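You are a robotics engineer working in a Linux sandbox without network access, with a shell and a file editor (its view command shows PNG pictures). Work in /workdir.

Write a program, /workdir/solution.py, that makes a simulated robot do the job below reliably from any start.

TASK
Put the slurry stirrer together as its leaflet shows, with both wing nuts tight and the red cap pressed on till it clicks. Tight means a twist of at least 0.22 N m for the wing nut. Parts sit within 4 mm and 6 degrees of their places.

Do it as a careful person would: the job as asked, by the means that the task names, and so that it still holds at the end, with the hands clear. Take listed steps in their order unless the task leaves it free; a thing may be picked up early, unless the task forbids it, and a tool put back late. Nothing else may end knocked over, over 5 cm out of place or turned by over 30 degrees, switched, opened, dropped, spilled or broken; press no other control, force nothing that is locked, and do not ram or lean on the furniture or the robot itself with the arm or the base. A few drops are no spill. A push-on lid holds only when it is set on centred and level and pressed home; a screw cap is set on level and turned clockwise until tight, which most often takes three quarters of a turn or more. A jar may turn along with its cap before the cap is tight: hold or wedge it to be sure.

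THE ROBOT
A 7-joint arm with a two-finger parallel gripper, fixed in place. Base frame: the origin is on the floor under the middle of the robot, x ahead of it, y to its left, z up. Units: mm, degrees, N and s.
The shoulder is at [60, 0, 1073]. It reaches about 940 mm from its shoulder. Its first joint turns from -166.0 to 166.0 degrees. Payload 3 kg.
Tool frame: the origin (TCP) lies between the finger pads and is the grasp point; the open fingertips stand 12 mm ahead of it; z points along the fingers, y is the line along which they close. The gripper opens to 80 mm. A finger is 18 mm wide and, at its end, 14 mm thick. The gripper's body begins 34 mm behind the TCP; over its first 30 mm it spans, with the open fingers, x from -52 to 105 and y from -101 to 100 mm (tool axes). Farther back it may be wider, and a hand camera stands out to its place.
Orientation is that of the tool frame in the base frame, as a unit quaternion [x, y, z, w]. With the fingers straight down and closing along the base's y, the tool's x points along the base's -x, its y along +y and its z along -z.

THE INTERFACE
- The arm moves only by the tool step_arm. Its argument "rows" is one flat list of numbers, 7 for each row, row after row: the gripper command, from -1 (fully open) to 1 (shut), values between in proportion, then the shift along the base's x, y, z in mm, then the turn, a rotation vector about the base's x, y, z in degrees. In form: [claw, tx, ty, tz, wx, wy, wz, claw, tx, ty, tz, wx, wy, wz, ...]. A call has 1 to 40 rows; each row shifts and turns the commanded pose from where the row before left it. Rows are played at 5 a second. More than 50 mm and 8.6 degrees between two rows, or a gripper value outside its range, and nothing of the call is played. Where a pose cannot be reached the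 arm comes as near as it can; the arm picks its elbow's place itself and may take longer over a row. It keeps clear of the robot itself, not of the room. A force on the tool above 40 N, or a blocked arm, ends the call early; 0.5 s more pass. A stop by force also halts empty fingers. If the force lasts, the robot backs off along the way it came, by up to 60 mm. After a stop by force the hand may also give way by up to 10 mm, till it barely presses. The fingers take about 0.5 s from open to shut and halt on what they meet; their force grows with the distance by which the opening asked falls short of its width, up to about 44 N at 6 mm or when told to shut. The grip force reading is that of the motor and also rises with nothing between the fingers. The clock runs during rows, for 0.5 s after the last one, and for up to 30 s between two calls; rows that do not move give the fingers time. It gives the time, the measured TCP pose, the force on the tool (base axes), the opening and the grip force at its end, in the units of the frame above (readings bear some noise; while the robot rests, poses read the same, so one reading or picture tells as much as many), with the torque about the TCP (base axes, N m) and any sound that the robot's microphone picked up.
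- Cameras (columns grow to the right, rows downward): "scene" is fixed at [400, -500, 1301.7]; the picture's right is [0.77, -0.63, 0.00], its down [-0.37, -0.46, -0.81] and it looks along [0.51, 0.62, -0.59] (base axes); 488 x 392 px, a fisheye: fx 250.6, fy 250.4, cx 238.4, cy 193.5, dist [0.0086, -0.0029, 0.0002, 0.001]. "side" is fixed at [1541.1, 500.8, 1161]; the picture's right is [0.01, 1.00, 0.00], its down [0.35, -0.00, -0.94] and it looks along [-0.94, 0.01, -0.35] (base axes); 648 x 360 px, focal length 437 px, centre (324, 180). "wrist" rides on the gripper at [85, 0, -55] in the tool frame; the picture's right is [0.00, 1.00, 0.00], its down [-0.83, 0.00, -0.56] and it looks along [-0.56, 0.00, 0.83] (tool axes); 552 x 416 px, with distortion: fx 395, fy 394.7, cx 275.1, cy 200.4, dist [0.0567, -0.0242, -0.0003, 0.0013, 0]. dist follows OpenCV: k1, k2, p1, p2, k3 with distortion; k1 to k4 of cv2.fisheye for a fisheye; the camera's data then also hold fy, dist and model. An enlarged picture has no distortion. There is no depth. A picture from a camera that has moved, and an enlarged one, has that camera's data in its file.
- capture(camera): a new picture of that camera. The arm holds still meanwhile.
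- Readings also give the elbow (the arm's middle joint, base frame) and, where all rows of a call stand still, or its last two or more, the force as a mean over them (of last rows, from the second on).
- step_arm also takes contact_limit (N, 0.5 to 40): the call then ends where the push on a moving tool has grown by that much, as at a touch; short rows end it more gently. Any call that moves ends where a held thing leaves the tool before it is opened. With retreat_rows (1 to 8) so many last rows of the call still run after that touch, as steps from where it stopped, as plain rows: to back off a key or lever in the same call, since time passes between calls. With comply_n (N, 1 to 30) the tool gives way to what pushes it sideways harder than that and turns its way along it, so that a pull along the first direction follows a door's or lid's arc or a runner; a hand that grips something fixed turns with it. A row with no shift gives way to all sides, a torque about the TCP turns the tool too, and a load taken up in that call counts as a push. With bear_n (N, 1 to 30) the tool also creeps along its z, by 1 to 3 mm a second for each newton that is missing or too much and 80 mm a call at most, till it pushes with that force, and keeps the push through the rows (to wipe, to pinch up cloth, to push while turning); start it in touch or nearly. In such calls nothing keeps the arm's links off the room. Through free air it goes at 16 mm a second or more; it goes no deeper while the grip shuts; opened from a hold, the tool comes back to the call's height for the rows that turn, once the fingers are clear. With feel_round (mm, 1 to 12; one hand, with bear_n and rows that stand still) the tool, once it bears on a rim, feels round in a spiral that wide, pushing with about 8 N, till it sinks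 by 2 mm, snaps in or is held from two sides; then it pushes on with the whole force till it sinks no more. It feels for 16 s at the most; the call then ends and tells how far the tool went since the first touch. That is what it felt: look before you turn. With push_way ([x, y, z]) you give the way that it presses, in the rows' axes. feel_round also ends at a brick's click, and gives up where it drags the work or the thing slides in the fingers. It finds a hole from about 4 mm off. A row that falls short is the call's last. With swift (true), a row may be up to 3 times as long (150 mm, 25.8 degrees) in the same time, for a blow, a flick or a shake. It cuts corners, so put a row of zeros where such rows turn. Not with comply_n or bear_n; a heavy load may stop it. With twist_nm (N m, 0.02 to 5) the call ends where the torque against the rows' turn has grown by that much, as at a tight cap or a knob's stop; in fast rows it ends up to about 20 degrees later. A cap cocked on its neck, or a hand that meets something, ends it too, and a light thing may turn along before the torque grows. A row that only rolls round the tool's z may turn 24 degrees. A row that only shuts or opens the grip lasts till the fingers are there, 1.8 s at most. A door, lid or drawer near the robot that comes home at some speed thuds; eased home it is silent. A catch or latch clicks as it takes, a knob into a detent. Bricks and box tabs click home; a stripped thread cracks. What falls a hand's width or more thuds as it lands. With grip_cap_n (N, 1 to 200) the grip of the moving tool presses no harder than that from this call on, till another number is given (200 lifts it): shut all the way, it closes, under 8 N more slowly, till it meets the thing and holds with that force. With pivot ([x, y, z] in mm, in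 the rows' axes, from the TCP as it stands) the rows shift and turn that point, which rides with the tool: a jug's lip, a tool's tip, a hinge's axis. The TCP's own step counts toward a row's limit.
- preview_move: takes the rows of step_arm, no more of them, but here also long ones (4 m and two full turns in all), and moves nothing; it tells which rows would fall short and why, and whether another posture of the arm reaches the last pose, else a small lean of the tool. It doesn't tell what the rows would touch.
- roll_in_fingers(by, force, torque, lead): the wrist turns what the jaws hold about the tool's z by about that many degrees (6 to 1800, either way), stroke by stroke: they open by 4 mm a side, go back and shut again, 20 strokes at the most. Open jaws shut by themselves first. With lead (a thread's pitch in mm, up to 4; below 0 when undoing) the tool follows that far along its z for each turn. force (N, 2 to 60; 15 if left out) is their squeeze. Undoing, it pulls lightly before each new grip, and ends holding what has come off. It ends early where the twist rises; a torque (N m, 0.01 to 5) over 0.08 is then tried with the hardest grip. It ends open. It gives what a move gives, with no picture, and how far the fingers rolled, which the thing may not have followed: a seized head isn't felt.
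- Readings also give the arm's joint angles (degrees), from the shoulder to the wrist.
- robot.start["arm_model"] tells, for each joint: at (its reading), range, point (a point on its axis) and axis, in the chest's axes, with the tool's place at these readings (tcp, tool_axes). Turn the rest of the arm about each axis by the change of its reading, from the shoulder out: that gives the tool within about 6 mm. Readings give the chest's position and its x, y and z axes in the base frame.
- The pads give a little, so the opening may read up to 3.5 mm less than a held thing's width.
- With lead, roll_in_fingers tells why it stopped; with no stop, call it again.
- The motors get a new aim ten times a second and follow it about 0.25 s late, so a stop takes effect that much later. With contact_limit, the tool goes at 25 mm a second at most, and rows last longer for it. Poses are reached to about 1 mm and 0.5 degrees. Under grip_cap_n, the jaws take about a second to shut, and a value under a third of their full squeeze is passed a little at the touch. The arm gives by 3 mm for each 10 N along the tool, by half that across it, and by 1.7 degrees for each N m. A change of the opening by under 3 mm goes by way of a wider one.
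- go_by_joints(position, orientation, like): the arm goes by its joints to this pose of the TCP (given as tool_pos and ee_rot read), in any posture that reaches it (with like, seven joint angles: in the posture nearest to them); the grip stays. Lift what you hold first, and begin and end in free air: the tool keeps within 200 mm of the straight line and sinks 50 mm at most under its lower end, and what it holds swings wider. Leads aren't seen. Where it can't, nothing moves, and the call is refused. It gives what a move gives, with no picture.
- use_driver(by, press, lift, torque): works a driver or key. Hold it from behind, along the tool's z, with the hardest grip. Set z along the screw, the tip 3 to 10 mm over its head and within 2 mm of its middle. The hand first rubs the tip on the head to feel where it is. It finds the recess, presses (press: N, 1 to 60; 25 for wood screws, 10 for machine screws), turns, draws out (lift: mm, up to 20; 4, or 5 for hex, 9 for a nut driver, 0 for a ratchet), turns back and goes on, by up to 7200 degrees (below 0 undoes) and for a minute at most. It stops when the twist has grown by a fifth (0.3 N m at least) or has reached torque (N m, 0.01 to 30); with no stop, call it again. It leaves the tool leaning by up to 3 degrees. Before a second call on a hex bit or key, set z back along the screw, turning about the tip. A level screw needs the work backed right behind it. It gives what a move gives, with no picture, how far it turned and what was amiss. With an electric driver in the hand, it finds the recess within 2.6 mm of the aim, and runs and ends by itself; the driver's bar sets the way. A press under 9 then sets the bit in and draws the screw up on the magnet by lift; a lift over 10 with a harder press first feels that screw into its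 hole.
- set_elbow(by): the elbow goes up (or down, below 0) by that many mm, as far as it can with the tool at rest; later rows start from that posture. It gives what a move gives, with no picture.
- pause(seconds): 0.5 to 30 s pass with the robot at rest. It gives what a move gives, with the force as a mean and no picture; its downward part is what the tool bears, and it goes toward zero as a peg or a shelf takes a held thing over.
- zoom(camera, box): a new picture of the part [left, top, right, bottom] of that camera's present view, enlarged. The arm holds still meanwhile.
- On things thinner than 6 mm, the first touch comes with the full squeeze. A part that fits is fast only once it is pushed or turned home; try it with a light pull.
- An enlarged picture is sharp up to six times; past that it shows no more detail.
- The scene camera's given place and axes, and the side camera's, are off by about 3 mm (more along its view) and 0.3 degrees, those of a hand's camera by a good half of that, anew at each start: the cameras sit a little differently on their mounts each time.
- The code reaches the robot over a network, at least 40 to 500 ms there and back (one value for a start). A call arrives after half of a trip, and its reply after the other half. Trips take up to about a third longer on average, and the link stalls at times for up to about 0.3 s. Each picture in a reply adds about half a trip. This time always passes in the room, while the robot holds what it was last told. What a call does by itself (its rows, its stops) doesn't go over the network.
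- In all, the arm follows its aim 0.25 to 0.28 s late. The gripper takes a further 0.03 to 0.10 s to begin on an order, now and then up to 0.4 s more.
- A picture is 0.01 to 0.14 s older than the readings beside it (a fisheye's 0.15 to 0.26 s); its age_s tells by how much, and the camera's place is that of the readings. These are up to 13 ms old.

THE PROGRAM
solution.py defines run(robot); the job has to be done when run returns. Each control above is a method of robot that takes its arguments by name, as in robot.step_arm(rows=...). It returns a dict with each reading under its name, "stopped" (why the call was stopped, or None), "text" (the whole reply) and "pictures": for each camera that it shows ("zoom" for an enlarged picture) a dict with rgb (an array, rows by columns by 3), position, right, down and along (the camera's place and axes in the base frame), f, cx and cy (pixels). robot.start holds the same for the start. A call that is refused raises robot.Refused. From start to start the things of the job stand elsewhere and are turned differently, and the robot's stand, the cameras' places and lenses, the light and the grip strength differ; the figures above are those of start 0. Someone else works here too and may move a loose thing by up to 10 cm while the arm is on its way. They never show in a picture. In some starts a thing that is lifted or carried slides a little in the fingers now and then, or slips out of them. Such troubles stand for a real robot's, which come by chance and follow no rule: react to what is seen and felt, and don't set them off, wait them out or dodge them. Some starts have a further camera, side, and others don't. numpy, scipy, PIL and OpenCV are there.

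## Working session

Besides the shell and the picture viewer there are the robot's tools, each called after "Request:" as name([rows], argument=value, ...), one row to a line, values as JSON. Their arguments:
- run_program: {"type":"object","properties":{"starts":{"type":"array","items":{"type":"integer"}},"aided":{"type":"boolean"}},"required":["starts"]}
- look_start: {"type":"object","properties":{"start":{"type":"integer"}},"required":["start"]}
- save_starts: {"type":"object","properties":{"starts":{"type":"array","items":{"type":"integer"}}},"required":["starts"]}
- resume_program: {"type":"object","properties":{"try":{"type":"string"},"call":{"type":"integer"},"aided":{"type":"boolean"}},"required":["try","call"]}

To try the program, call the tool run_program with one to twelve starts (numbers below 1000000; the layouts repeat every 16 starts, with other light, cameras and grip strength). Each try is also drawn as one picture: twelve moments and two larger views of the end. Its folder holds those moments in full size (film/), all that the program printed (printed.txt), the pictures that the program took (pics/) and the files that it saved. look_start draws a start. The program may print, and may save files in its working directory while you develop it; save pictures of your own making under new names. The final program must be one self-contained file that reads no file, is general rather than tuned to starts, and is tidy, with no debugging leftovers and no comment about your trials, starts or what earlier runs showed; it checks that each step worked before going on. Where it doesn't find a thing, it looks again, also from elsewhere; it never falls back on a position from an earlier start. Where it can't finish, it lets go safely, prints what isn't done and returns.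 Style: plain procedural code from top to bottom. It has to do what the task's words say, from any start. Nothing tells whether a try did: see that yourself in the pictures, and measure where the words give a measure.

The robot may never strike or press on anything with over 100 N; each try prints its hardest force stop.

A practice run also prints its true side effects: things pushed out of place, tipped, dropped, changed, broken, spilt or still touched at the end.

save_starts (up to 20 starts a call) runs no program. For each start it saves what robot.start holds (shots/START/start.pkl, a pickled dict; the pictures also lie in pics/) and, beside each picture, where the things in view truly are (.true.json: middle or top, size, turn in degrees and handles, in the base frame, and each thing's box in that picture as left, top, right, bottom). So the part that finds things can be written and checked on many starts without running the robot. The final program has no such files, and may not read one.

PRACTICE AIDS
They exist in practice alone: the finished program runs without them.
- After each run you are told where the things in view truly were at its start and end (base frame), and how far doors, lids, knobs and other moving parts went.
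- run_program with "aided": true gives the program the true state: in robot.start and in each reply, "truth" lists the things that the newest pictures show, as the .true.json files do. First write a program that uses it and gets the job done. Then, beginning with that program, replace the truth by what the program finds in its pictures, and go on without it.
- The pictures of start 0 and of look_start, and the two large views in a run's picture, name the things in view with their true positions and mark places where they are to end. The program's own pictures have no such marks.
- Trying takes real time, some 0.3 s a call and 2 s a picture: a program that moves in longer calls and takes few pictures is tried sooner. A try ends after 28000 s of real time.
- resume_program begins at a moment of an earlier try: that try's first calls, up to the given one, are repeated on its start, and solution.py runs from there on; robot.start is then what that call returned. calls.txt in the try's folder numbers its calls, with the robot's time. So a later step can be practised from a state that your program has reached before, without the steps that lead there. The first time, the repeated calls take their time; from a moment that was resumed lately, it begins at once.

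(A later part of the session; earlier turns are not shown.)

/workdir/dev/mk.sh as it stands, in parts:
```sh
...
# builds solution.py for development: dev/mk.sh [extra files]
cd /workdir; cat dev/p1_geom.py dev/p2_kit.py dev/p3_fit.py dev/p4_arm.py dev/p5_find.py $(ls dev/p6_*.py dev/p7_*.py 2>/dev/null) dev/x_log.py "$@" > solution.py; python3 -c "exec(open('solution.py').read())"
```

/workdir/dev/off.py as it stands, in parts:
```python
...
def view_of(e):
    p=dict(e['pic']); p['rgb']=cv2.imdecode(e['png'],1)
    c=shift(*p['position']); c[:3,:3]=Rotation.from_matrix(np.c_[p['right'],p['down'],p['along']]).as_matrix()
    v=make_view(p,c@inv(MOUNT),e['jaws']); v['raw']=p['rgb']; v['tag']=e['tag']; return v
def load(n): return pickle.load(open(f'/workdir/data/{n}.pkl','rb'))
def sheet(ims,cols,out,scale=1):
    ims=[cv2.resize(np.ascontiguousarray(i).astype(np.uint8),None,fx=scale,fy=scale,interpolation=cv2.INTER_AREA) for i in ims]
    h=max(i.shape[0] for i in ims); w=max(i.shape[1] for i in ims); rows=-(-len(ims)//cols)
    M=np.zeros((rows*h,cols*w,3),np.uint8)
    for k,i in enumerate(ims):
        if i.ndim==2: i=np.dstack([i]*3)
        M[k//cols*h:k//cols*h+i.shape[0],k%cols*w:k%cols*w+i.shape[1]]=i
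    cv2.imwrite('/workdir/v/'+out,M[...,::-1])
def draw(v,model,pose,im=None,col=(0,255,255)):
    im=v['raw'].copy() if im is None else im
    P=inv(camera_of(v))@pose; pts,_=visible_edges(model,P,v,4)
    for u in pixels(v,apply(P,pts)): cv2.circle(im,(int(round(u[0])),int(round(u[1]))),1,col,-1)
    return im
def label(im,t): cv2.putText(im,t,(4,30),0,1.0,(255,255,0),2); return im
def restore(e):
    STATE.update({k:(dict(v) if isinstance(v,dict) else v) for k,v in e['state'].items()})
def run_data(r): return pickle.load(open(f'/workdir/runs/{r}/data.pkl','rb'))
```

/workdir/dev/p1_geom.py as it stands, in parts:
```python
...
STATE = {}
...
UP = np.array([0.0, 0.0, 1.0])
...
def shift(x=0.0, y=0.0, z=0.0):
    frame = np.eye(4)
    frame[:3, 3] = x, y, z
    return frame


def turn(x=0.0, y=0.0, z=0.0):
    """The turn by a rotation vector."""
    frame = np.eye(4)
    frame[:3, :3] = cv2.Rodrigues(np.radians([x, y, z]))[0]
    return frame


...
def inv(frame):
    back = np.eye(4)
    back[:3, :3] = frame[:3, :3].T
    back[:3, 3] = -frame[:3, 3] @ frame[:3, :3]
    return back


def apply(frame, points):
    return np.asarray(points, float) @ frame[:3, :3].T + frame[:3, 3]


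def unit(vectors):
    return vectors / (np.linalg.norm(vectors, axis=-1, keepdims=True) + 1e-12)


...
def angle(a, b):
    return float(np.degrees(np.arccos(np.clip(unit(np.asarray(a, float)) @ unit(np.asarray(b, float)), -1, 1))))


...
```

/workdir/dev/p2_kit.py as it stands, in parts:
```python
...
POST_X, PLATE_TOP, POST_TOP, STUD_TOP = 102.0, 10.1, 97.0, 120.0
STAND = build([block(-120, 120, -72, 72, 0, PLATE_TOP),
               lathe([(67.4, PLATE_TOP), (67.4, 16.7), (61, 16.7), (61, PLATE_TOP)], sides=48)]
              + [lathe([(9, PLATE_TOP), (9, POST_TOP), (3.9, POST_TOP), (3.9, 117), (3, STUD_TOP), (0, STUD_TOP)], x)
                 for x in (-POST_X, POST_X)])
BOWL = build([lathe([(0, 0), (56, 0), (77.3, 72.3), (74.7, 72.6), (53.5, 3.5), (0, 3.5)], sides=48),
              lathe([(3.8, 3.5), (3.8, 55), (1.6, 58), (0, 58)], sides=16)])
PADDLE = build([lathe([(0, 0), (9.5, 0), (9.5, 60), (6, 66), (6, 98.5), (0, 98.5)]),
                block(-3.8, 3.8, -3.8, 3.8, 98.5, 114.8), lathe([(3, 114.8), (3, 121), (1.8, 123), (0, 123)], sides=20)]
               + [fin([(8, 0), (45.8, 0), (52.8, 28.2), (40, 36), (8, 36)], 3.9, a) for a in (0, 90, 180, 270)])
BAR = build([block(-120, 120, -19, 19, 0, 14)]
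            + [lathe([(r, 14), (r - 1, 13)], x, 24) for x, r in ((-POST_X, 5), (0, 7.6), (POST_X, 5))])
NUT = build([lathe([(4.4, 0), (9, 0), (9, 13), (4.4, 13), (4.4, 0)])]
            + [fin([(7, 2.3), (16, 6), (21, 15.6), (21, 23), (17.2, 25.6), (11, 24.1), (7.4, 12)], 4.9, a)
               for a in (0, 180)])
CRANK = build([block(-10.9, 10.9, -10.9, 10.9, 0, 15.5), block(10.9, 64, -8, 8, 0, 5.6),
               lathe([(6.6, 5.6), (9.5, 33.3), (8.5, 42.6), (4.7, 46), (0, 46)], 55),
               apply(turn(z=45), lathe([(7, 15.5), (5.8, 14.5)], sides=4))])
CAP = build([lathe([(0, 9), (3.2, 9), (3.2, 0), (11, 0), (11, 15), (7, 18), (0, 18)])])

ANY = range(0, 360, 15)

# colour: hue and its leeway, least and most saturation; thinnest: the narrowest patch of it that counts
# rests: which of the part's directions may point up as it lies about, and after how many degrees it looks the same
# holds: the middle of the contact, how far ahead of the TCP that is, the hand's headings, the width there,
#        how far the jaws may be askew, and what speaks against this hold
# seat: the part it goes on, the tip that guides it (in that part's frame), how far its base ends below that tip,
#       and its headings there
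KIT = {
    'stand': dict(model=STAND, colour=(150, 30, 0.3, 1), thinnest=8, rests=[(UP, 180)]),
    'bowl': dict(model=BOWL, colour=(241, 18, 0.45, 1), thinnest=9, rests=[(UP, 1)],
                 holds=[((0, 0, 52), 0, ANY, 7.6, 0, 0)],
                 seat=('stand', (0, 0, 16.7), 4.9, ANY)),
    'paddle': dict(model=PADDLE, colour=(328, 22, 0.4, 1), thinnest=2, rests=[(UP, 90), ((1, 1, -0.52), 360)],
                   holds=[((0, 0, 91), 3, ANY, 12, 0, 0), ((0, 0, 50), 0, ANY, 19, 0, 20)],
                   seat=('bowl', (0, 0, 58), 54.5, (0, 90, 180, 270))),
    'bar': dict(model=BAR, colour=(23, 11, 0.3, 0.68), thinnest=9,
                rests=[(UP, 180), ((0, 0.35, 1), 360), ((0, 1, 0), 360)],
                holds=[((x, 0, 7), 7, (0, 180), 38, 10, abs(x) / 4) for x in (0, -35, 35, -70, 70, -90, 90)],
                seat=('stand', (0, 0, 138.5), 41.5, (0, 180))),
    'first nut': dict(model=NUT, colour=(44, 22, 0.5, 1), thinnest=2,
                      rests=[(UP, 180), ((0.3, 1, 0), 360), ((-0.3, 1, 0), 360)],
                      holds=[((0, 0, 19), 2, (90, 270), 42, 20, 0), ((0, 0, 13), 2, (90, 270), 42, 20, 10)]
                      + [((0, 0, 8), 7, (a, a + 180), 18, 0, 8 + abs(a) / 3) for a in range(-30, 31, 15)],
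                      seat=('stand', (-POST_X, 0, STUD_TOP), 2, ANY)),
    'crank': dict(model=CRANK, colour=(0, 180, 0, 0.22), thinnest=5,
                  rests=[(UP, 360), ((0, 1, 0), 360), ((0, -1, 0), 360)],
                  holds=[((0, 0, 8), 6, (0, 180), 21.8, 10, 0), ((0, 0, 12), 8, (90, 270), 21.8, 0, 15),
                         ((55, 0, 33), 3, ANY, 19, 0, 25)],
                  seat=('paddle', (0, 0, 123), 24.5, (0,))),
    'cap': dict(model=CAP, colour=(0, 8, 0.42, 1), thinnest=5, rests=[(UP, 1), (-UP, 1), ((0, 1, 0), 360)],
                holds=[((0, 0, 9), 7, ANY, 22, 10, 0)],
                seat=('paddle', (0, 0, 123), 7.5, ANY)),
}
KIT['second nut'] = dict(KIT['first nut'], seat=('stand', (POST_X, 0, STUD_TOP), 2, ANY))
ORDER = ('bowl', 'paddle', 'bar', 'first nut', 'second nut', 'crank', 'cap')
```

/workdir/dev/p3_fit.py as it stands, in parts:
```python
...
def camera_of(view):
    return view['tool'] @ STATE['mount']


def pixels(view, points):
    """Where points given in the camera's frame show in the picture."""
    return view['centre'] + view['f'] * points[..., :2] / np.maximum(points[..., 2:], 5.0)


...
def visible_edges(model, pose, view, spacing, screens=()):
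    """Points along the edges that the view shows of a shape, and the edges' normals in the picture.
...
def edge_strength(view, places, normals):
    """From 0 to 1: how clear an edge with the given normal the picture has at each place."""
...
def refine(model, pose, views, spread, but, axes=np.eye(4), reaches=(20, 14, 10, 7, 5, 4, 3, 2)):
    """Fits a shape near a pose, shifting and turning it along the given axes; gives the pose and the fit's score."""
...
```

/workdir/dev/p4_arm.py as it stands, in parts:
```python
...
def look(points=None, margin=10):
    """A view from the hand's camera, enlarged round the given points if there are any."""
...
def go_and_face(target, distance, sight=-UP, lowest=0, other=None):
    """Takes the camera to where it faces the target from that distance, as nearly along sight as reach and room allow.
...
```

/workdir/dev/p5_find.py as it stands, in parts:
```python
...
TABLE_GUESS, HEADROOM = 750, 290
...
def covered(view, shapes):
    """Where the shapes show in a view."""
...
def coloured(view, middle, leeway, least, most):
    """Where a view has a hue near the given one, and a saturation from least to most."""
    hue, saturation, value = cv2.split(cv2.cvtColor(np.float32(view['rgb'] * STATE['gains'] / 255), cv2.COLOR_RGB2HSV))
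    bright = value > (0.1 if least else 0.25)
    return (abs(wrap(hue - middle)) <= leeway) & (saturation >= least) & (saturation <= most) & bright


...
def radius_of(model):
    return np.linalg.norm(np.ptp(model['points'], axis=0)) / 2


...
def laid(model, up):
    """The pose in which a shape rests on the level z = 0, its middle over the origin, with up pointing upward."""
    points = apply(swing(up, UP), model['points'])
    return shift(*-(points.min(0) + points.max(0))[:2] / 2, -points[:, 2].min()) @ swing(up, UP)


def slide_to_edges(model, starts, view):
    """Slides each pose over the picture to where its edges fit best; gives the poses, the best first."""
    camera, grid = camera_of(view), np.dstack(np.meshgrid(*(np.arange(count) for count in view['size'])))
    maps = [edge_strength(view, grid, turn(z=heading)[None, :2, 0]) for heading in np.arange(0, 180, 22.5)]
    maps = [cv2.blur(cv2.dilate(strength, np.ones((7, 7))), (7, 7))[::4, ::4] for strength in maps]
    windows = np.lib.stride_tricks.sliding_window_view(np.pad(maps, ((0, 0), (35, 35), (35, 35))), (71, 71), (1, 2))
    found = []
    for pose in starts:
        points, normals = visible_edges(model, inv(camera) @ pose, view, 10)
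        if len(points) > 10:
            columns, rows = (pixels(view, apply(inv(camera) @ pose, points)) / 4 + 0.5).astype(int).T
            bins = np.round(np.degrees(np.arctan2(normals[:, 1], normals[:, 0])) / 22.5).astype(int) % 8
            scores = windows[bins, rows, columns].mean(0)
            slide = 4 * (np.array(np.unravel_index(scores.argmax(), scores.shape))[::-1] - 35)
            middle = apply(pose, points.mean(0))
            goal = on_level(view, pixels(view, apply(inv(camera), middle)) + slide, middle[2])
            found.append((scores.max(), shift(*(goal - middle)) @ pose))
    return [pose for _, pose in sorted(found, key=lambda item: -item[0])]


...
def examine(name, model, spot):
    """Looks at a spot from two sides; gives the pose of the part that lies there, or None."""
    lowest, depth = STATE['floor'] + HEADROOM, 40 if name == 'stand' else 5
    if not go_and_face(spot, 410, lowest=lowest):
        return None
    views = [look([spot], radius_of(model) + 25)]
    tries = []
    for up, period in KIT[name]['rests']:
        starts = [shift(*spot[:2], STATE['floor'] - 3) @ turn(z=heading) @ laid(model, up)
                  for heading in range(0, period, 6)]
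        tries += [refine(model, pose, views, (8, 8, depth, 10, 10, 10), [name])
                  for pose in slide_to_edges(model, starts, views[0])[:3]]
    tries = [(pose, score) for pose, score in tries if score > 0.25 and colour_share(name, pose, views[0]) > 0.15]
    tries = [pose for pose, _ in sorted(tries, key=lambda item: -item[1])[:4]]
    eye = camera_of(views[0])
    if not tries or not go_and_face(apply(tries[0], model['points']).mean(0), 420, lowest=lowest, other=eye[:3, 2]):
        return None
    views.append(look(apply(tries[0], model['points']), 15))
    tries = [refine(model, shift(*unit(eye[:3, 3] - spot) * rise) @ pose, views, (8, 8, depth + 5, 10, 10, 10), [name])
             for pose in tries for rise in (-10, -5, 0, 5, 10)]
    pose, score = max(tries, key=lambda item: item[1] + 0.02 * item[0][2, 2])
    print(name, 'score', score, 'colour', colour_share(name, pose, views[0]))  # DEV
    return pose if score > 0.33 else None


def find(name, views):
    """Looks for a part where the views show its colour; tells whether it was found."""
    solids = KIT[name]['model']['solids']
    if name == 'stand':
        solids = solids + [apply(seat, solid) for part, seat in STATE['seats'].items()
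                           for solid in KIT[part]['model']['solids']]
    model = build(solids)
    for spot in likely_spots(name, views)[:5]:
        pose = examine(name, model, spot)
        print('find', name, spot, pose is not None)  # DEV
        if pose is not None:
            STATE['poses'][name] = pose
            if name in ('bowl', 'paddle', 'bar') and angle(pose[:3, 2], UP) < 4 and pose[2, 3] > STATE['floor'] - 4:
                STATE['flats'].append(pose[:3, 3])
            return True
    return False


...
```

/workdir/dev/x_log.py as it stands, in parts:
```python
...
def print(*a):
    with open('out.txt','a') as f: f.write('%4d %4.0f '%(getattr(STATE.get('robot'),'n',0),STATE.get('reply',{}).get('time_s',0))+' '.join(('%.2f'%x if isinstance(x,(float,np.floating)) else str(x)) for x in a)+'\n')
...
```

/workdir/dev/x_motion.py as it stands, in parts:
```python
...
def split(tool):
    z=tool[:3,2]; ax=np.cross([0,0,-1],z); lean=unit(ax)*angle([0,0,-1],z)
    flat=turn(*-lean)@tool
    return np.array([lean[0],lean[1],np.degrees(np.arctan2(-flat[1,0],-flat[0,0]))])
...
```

```bash
cd /workdir; cat > dev/t_err.py <<'E'
exec(open('/workdir/dev/off.py').read())
import glob
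TN={'bowl':'small stirrer bowl','paddle':'stirrer paddle','bar':'bridge bar','first nut':'wing nut','second nut':'wing nut','crank':'crank','cap':'shaft cap','stand':'stirrer stand'}
for f in sorted(glob.glob(sys.argv[1])):
    d=pickle.load(open(f,'rb')); s=f.split('/')[-2]+f.split('/')[-1][:3]+' g%s '%d['state']['gains']
    for k,p in d['state']['poses'].items():
        pts=KIT[k]['model']['points']; c=apply(p,(pts.min(0)+pts.max(0))/2)
        T=[t for t in d['seen'] if t['name']==TN[k]]
        if T:
            t=min(T,key=lambda t:np.linalg.norm(t['centre']-c)); s+=' %s %.1f t%.0f'%(k[:3],np.linalg.norm(t['centre']-c),angle(p[:3,2],UP))
    print(s)
E
python3 dev/t_err.py 'runs/016*/data.pkl'
cat > /tmp/a.py <<'E'
exec(open('/workdir/dev/off.py').read())
ims=[]
for r,ns in (('016_start19',(61,63,65)),('016_start21',(59,61,51)),('016_start29',(55,57,59,61,67,39))):
    d=run_data(r)
    for e in d['log']:
        if e['n'] in ns:
            v=view_of(e); restore(e); im=v['raw'].copy()
            if r.endswith('29') and e['n'] in(55,57): draw(v,PADDLE,d['state']['poses']['paddle'],im)
            ims.append(label(im,'%s %d'%(r[-2:],e['n'])))
sheet(ims,4,'a.png',0.8)
E
python3 /tmp/a.py
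```

```text
016_start17dat g[1.02 0.98 0.97]  sta 0.4 t0 bow 1.3 t0 pad 0.4 t0 bar 1.8 t5 fir 0.6 t87 sec 0.9 t1 cra 1.2 t0 cap 0.2 t1
016_start18dat g[0.94 0.99 1.08]  sta 0.9 t0 bow 1.5 t0 pad 1.4 t0 bar 1.1 t1 fir 1.0 t1 sec 0.9 t0 cra 1.1 t14 cap 1.4 t1
016_start19dat g[0.99 0.99 1.01]  sta 0.6 t0 bow 2.2 t0 pad 1.4 t0 bar 308.5 t13 fir 0.5 t0 sec 0.8 t19 cra 1.9 t0 cap 1.7 t2
016_start20dat g[0.94 1.   1.06]  sta 3.5 t0 bow 3.6 t0 pad 2.4 t9 bar 3.8 t1 fir 2.8 t1 sec 2.0 t0 cra 2.2 t11 cap 2.4 t2
016_start21dat g[1.02 0.98 0.96]  sta 0.6 t0 bow 1.3 t0 pad 1.1 t0 fir 1.0 t0 sec 1.8 t1 cra 0.3 t0 cap 0.4 t2 bar 1.9 t1
016_start22dat g[0.96 1.01 1.01]  sta 0.5 t0 bow 0.9 t0 pad 1.6 t0 bar 1.5 t0 fir 1.4 t1 sec 0.8 t0 cra 0.8 t0 cap 0.6 t1
016_start23dat g[1.02 0.99 0.96]  sta 1.9 t0 bow 0.3 t0 pad 2.3 t0 bar 1.3 t1 fir 1.1 t1 sec 0.5 t0 cra 0.6 t1 cap 1.1 t1
016_start24dat g[1.02 0.99 0.95]  sta 0.3 t0 bow 0.5 t0 pad 0.4 t0 bar 0.6 t1 fir 0.6 t0 sec 0.7 t1 cra 0.5 t2 cap 1.1 t1
016_start25dat g[1.03 0.99 0.95]  sta 0.9 t0 bow 0.7 t0 pad 0.3 t0 bar 0.8 t2 fir 0.7 t2 sec 0.7 t90 cra 0.5 t0 cap 0.7 t2
016_start27dat g[0.97 0.99 1.04]  sta 0.8 t0 bow 1.8 t0 pad 1.4 t0 bar 1.2 t1 fir 0.8 t0 sec 1.0 t1 cra 1.5 t10 cap 1.6 t1
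016_start29dat g[1.01 0.98 0.98]  sta 0.9 t0 bow 1.8 t0 pad 4.3 t9 cra 0.4 t1 cap 1.0 t2 bar 0.9 t1 fir 1.3 t0 sec 0.9 t0
016_start30dat g[1.   0.98 1.  ]  sta 1.2 t0 bow 1.4 t0 pad 1.2 t10 bar 1.3 t2 fir 1.6 t0 sec 1.1 t0 cra 1.0 t0 cap 1.3 t1
```

View /workdir/v/a.png

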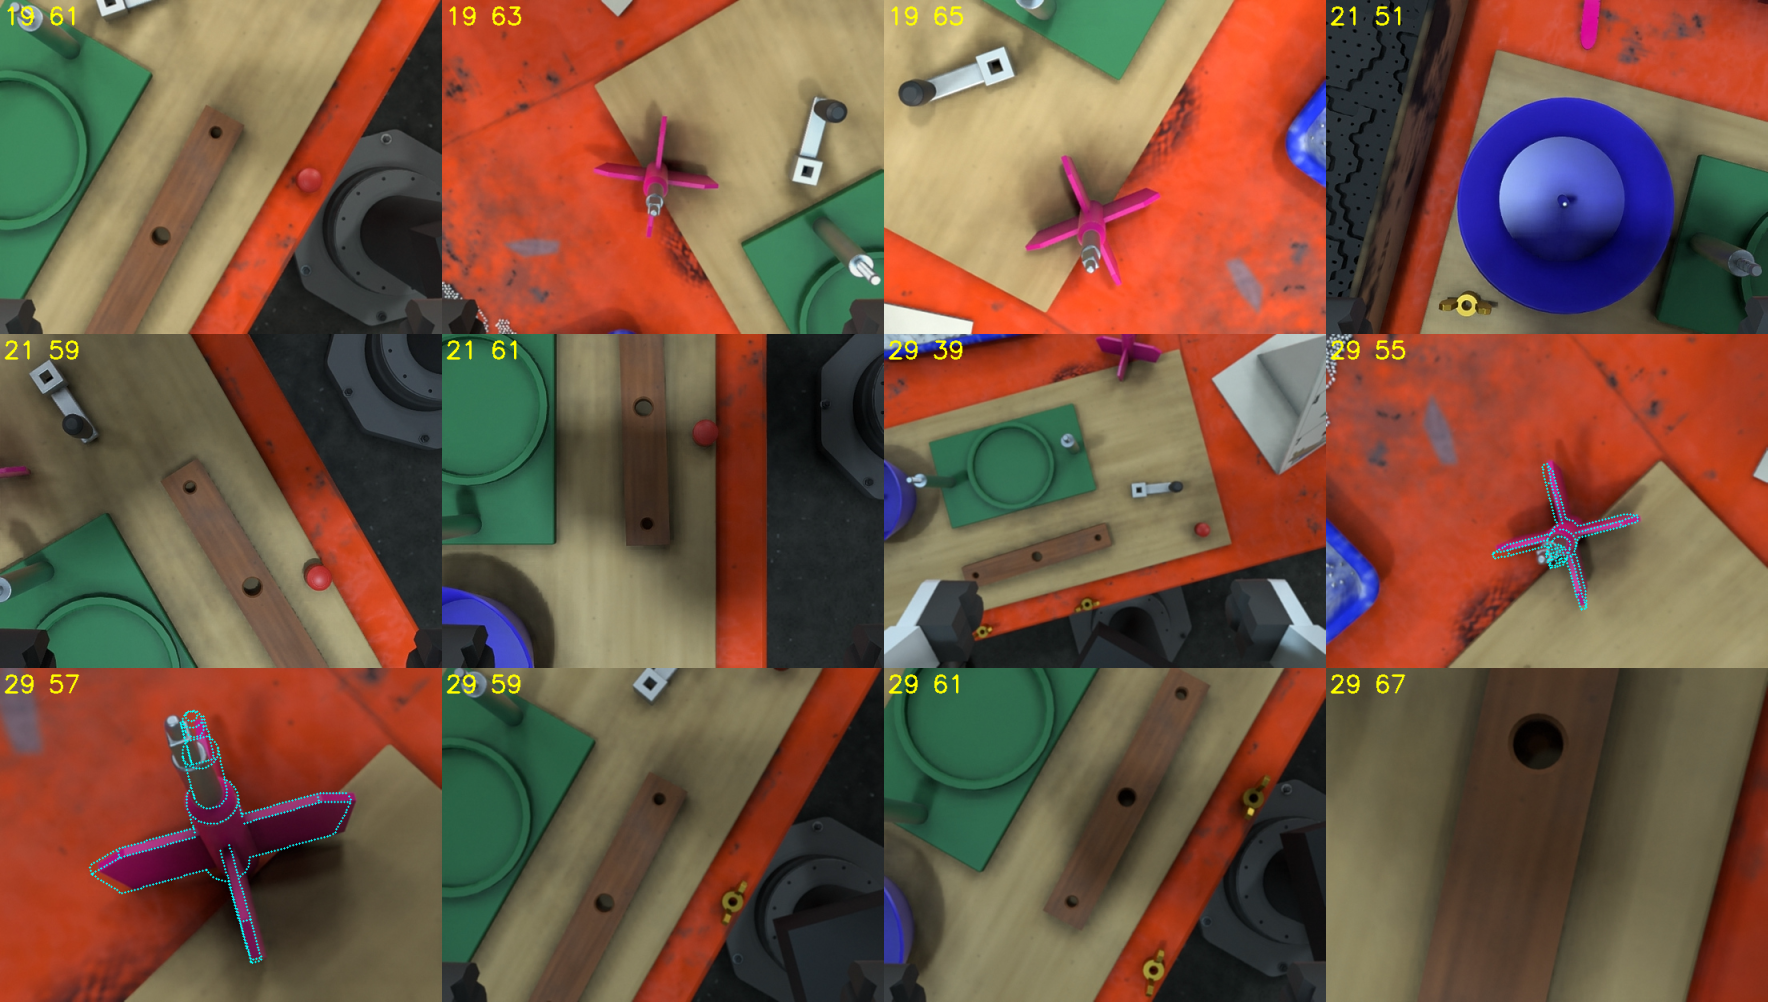

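```bash
cd /workdir; python3 - <<'E'
p='dev/p2_kit.py'; s=open(p).read()
i=s.index('ANY = range')
s=s[:i].rstrip('\n')+'''

ANY = range(0, 360, 15)


def level(*headings):
    return [turn(z=heading)[:3, 0] for heading in headings]


# colour: hue and its leeway, least and most saturation; share: how much of the part has it, at the least
# thinnest: the narrowest patch of that colour that counts
# rests: which of the part's directions may point up as it lies about, and after how many degrees it looks the same
# holds: the middle of the contact, how far ahead of the TCP that is, the lines along which the jaws may close,
#        the width there, how far the jaws may be askew, and what speaks against this hold
# seat: the part it goes on, the tip that guides it (in that part's frame), how far its base ends below that tip,
#       and its headings there
KIT = {
    'stand': dict(model=STAND, colour=(150, 30, 0.3, 1), share=0.2, thinnest=8, rests=[(UP, 180)]),
    'bowl': dict(model=BOWL, colour=(241, 18, 0.45, 1), share=0.5, thinnest=9, rests=[(UP, 1)],
                 holds=[((0, 0, 52), 0, level(*ANY[:12]), 7.6, 0, 0)],
                 seat=('stand', (0, 0, 16.7), 4.9, ANY)),
    'paddle': dict(model=PADDLE, colour=(328, 22, 0.4, 1), share=0.25, thinnest=2,
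                   rests=[(UP, 90), ((1, 1, -0.52), 360)],
                   holds=[((0, 0, 91), 3, level(*ANY[:12]), 12, 0, 0), ((0, 0, 50), 0, level(*ANY[:12]), 19, 0, 20)],
                   seat=('bowl', (0, 0, 58), 54.5, (0, 90, 180, 270))),
    'bar': dict(model=BAR, colour=(23, 11, 0.3, 0.68), share=0.45, thinnest=9,
                rests=[(UP, 180), ((0, 0.35, 1), 360), ((0, 1, 0), 180)],
                holds=[((x, 0, 7), 7, level(90), 38, 10, abs(x) / 4) for x in (0, -35, 35, -70, 70, -90, 90)]
                + [((x, 0, 7), 7, [UP], 14, 10, 40) for x in (-60, 60)],
                seat=('stand', (0, 0, 138.5), 41.5, (0, 180))),
    'first nut': dict(model=NUT, colour=(44, 22, 0.5, 1), share=0.15, thinnest=2,
                      rests=[(UP, 180), ((0.3, 1, 0), 360), ((-0.3, 1, 0), 360)],
                      holds=[((0, 0, 19), 2, level(0), 42, 20, 0), ((0, 0, 13), 2, level(0), 42, 20, 12),
                             ((0, 0, 19), 2, level(-15, 15), 42, 0, 20), ((0, 0, 11.5), 2, [UP], 23, 0, 40)]
                      + [((0, 0, 8), 7, level(90 + a), 18, 0, 8 + abs(a) / 2) for a in range(-45, 46, 15)],
                      seat=('stand', (-POST_X, 0, STUD_TOP), 2, ANY)),
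    'crank': dict(model=CRANK, colour=(0, 180, 0, 0.22), share=0.3, thinnest=5,
                  rests=[(UP, 360), ((0, 1, 0), 360), ((0, -1, 0), 360)],
                  holds=[((0, 0, 8), 6, level(90), 21.8, 10, 0), ((0, 0, 12), 8, level(0), 21.8, 0, 15),
                         ((55, 0, 33), 3, level(*ANY[:12]), 19, 0, 40)],
                  seat=('paddle', (0, 0, 123), 24.5, (0,))),
    'cap': dict(model=CAP, colour=(0, 8, 0.42, 1), share=0.4, thinnest=5, rests=[(UP, 1), (-UP, 1), ((0, 1, 0), 360)],
                holds=[((0, 0, 9), 7, level(*ANY[:12]), 22, 10, 0)],
                seat=('paddle', (0, 0, 123), 7.5, ANY)),
}
KIT['second nut'] = dict(KIT['first nut'], seat=('stand', (POST_X, 0, STUD_TOP), 2, ANY))
ORDER = ('bowl', 'paddle', 'bar', 'first nut', 'second nut', 'crank', 'cap')
'''
open(p,'w').write(s)

p='dev/p5_find.py'; s=open(p).read()
i=s.index('def slide_to_edges'); j=s.index('def find(name')
s=s[:i]+'''def slide_to_match(name, model, starts, view):
    """Slides each pose over the picture to where its edges and colour fit best; gives the poses, the best first."""
    camera, grid = camera_of(view), np.dstack(np.meshgrid(*(np.arange(count) for count in view['size'])))
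    maps = [edge_strength(view, grid, turn(z=heading)[None, :2, 0]) for heading in np.arange(0, 180, 22.5)]
    maps = [cv2.dilate(strength, np.ones((7, 7))) for strength in maps] + [coloured(view, *KIT[name]['colour'])]
    maps = np.pad([cv2.blur(np.float32(layer), (7, 7))[::4, ::4] for layer in maps], ((0, 0), (35, 35), (35, 35)))
    windows = np.lib.stride_tricks.sliding_window_view(maps, (71, 71), (1, 2))
    inside, found = model['points'][::len(model['points']) // 100 + 1], []
    for pose in starts:
        points, normals = visible_edges(model, inv(camera) @ pose, view, 10)
        if len(points) > 10:
            places = np.clip(pixels(view, apply(inv(camera) @ pose, np.r_[points, inside])), 0, view['size'] - 3)
            columns, rows = (places / 4 + 0.5).astype(int).T
            bins = np.round(np.degrees(np.arctan2(normals[:, 1], normals[:, 0])) / 22.5).astype(int) % 8
            scores = windows[np.r_[bins, [8] * len(inside)], rows, columns]
            scores = scores[:len(points)].mean(0) + 0.3 * scores[len(points):].mean(0)
            slide = 4 * (np.array(np.unravel_index(scores.argmax(), scores.shape))[::-1] - 35)
            middle = apply(inv(camera) @ pose, points.mean(0))
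            found.append((scores.max(), shift(*camera[:3, :2] @ slide * middle[2] / view['f']) @ pose))
    return [pose for _, pose in sorted(found, key=lambda item: -item[0])]


def colour_share(name, pose, view):
    shown = covered(view, [(KIT[name]['model'], inv(camera_of(view)) @ pose)])
    return coloured(view, *KIT[name]['colour'])[shown].mean() if shown.any() else 0.0


def first_guesses(name, model, spot, view):
    """The poses of a part near a spot that one view makes likely, the best first."""
    tries = []
    for up, period in KIT[name]['rests']:
        headings = range(0, period, 6 if radius_of(model) < 100 else 3)
        starts = [shift(*spot[:2], STATE['floor'] - 3) @ turn(z=heading) @ laid(model, up) for heading in headings]
        tries += [refine(model, pose, [view], (8, 8, 40 if name == 'stand' else 5, 10, 10, 10), [name])
                  for pose in slide_to_match(name, model, starts, view)[:3]]
    return [pose for pose, score in sorted(tries, key=lambda item: -item[1])
            if score > 0.25 and colour_share(name, pose, view) > KIT[name]['share']][:4]


def best_fit(name, model, poses, views):
    """The pose that fits several views best, searched from the given ones by raising and tipping; and its score."""
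    best, merit = None, -1
    for _ in range(4):
        tries = [refine(model, pose, views, (8, 8, 40 if name == 'stand' else 10, 10, 10, 10), [name]) for pose in poses]
        pose, score = max(tries, key=lambda item: item[1] + 0.02 * item[0][2, 2])
        if score < merit + 0.02:
            break
        best, merit = pose, score
        poses = [shift(*unit(camera_of(views[0]) - pose)[:3, 3] * 0) @ pose][:0]
        poses += [shift(*unit((camera_of(views[0]) - pose)[:3, 3]) * rise) @ pose for rise in (-10, -5, 5, 10)]
        poses += [pose @ turn(*way * 7) for way in level(0, 90, 180, 270)]
    return best, merit


def examine(name, model, spot):
    """Looks at a spot from two sides; gives the pose of the part that lies there, or None."""
    lowest = STATE['floor'] + HEADROOM
    if not go_and_face(spot, 410, lowest=lowest):
        return None
    views = [look([spot], 1.3 * radius_of(model) + 20)]
    poses = first_guesses(name, model, spot, views[0])
    if not poses:
        return None
    points = apply(poses[0], model['points'])
    if go_and_face(points.mean(0), 420, lowest=lowest, other=camera_of(views[0])[:3, 2]):
        views.append(look(points, 15))
    pose, score = best_fit(name, model, poses, views)
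    print(name, 'score', score, 'colour', colour_share(name, pose, views[0]))  # DEV
    return pose if score > 0.36 else None


'''.replace("        poses = [shift(*unit(camera_of(views[0]) - pose)[:3, 3] * 0) @ pose][:0]\n        poses += [shift(*unit((","        poses = [shift(*unit((")+s[j:]
open(p,'w').write(s)
p='dev/p7_job.py'; s=open(p).read()
s=s.replace("slide_to_edges(model, starts, views[0])","slide_to_match(name, model, starts, views[0])")
open(p,'w').write(s)
E
cat > dev/t_exam.py <<'E'
"""Replays every examine() of logged runs offline."""
exec(open('/workdir/dev/off.py').read())
import glob,re
TN={'bowl':'small stirrer bowl','paddle':'stirrer paddle','bar':'bridge bar','first nut':'wing nut','second nut':'wing nut','crank':'crank','cap':'shaft cap','stand':'stirrer stand'}
for r in sys.argv[2:]:
    d=run_data(r); L={e['n']:e for e in d['log']}; last=0; print('==',r)
    for line in open(f'/workdir/runs/{r}/out.txt'):
        m=re.match(r'\s*(\d+)\s+\d+ find (.*) \[(.*)\] (\w+)',line)
        if not m: continue
        n=int(m[1]); name=m[2]; spot=np.array(m[3].split(),float)
        es=[e for k,e in L.items() if last<k<=n and e['tag'][0]=='examine']; last=n
        if not es or not re.search(sys.argv[1],name): continue
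        restore(es[0]); views=[view_of(e) for e in es]; model=KIT[name]['model']; t=time.time()
        poses=first_guesses(name,model,spot,views[0]); out='none'
        if poses:
            p,s=best_fit(name,model,poses,views); pts=model['points']; c=apply(p,(pts.min(0)+pts.max(0))/2)
            out='score %.2f col %.2f tilt %.0f err %.1f'%(s,colour_share(name,p,views[0]),angle(p[:3,2],UP),min([np.linalg.norm(t['centre']-c) for t in d['seen'] if t['name']==TN[name]]+[999]))
        if poses or m[4]=='True': print('  ',n,name,m[4],len(views),out,'%.1fs'%(time.time()-t))
E
(python3 dev/t_exam.py 'bar|paddle' 016_start17 016_start19 016_start20 016_start21 > /tmp/o1 & python3 dev/t_exam.py . 016_start29 016_start27 > /tmp/o2; wait; cat /tmp/o1 /tmp/o2)
```

```text
== 016_start17
   57 paddle True 2 score 0.66 col 0.59 tilt 0 err 0.4 2.2s
   59 bar False 1 score 0.48 col 0.83 tilt 12 err 14.1 2.6s
   63 bar True 2 score 0.68 col 0.85 tilt 5 err 1.9 2.1s
== 016_start19
   57 paddle True 2 score 0.66 col 0.62 tilt 0 err 1.4 1.4s
   61 bar False 1 score 0.54 col 0.85 tilt 6 err 1.4 1.4s
   65 bar True 2 none 1.1s
== 016_start20
   59 paddle True 2 score 0.57 col 0.54 tilt 9 err 2.4 1.1s
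   63 bar True 2 score 0.65 col 0.84 tilt 1 err 3.8 1.6s
== 016_start21
   57 paddle True 2 score 0.67 col 0.54 tilt 0 err 1.1 3.0s
   59 bar False 1 score 0.53 col 0.83 tilt 10 err 7.7 1.4s
   61 bar False 1 score 0.56 col 0.86 tilt 8 err 6.0 1.3s
   109 bar True 2 score 0.67 col 0.84 tilt 1 err 2.7 1.8s
== 016_start29
   5 stand True 2 score 0.58 col 0.88 tilt 0 err 1.4 4.1s
   53 bowl True 2 score 0.55 col 0.94 tilt 0 err 1.9 1.5s
   57 paddle True 2 score 0.64 col 0.61 tilt 12 err 0.8 2.3s
   59 bar False 1 score 0.57 col 0.85 tilt 6 err 1.9 1.4s
   61 bar False 1 score 0.50 col 0.87 tilt 1 err 1.3 1.6s
   71 first nut False 1 score 0.31 col 0.73 tilt 68 err 261.0 1.4s
   75 first nut False 2 score 0.20 col 0.59 tilt 90 err 236.8 1.3s
   83 second nut False 1 score 0.30 col 0.63 tilt 71 err 253.4 1.1s
   93 crank True 2 score 0.47 col 0.63 tilt 0 err 0.7 1.4s
   97 cap True 2 score 0.52 col 0.84 tilt 2 err 1.0 1.0s
   117 bar False 1 score 0.47 col 0.85 tilt 13 err 2.3 1.4s
   121 bar True 2 score 0.68 col 0.87 tilt 1 err 0.9 1.7s
   125 first nut True 2 score 0.59 col 0.77 tilt 0 err 1.3 1.4s
   129 second nut True 2 score 0.60 col 0.79 tilt 0 err 0.9 1.5s
== 016_start27
   11 stand True 2 score 0.54 col 0.87 tilt 0 err 4.1 1.4s
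   59 bowl True 2 score 0.57 col 0.93 tilt 0 err 1.8 0.7s
   63 paddle True 2 score 0.63 col 0.52 tilt 0 err 1.4 1.1s
   69 bar True 2 score 0.74 col 0.86 tilt 1 err 1.2 1.6s
   73 first nut True 2 score 0.65 col 0.37 tilt 0 err 0.8 1.3s
   77 second nut True 2 score 0.67 col 0.38 tilt 1 err 1.0 1.4s
   81 crank False 2 score 0.18 col 0.87 tilt 12 err 205.0 1.4s
   85 crank True 2 score 0.57 col 0.64 tilt 10 err 1.5 1.7s
   89 cap True 2 score 0.61 col 0.83 tilt 1 err 1.6 1.1s
```

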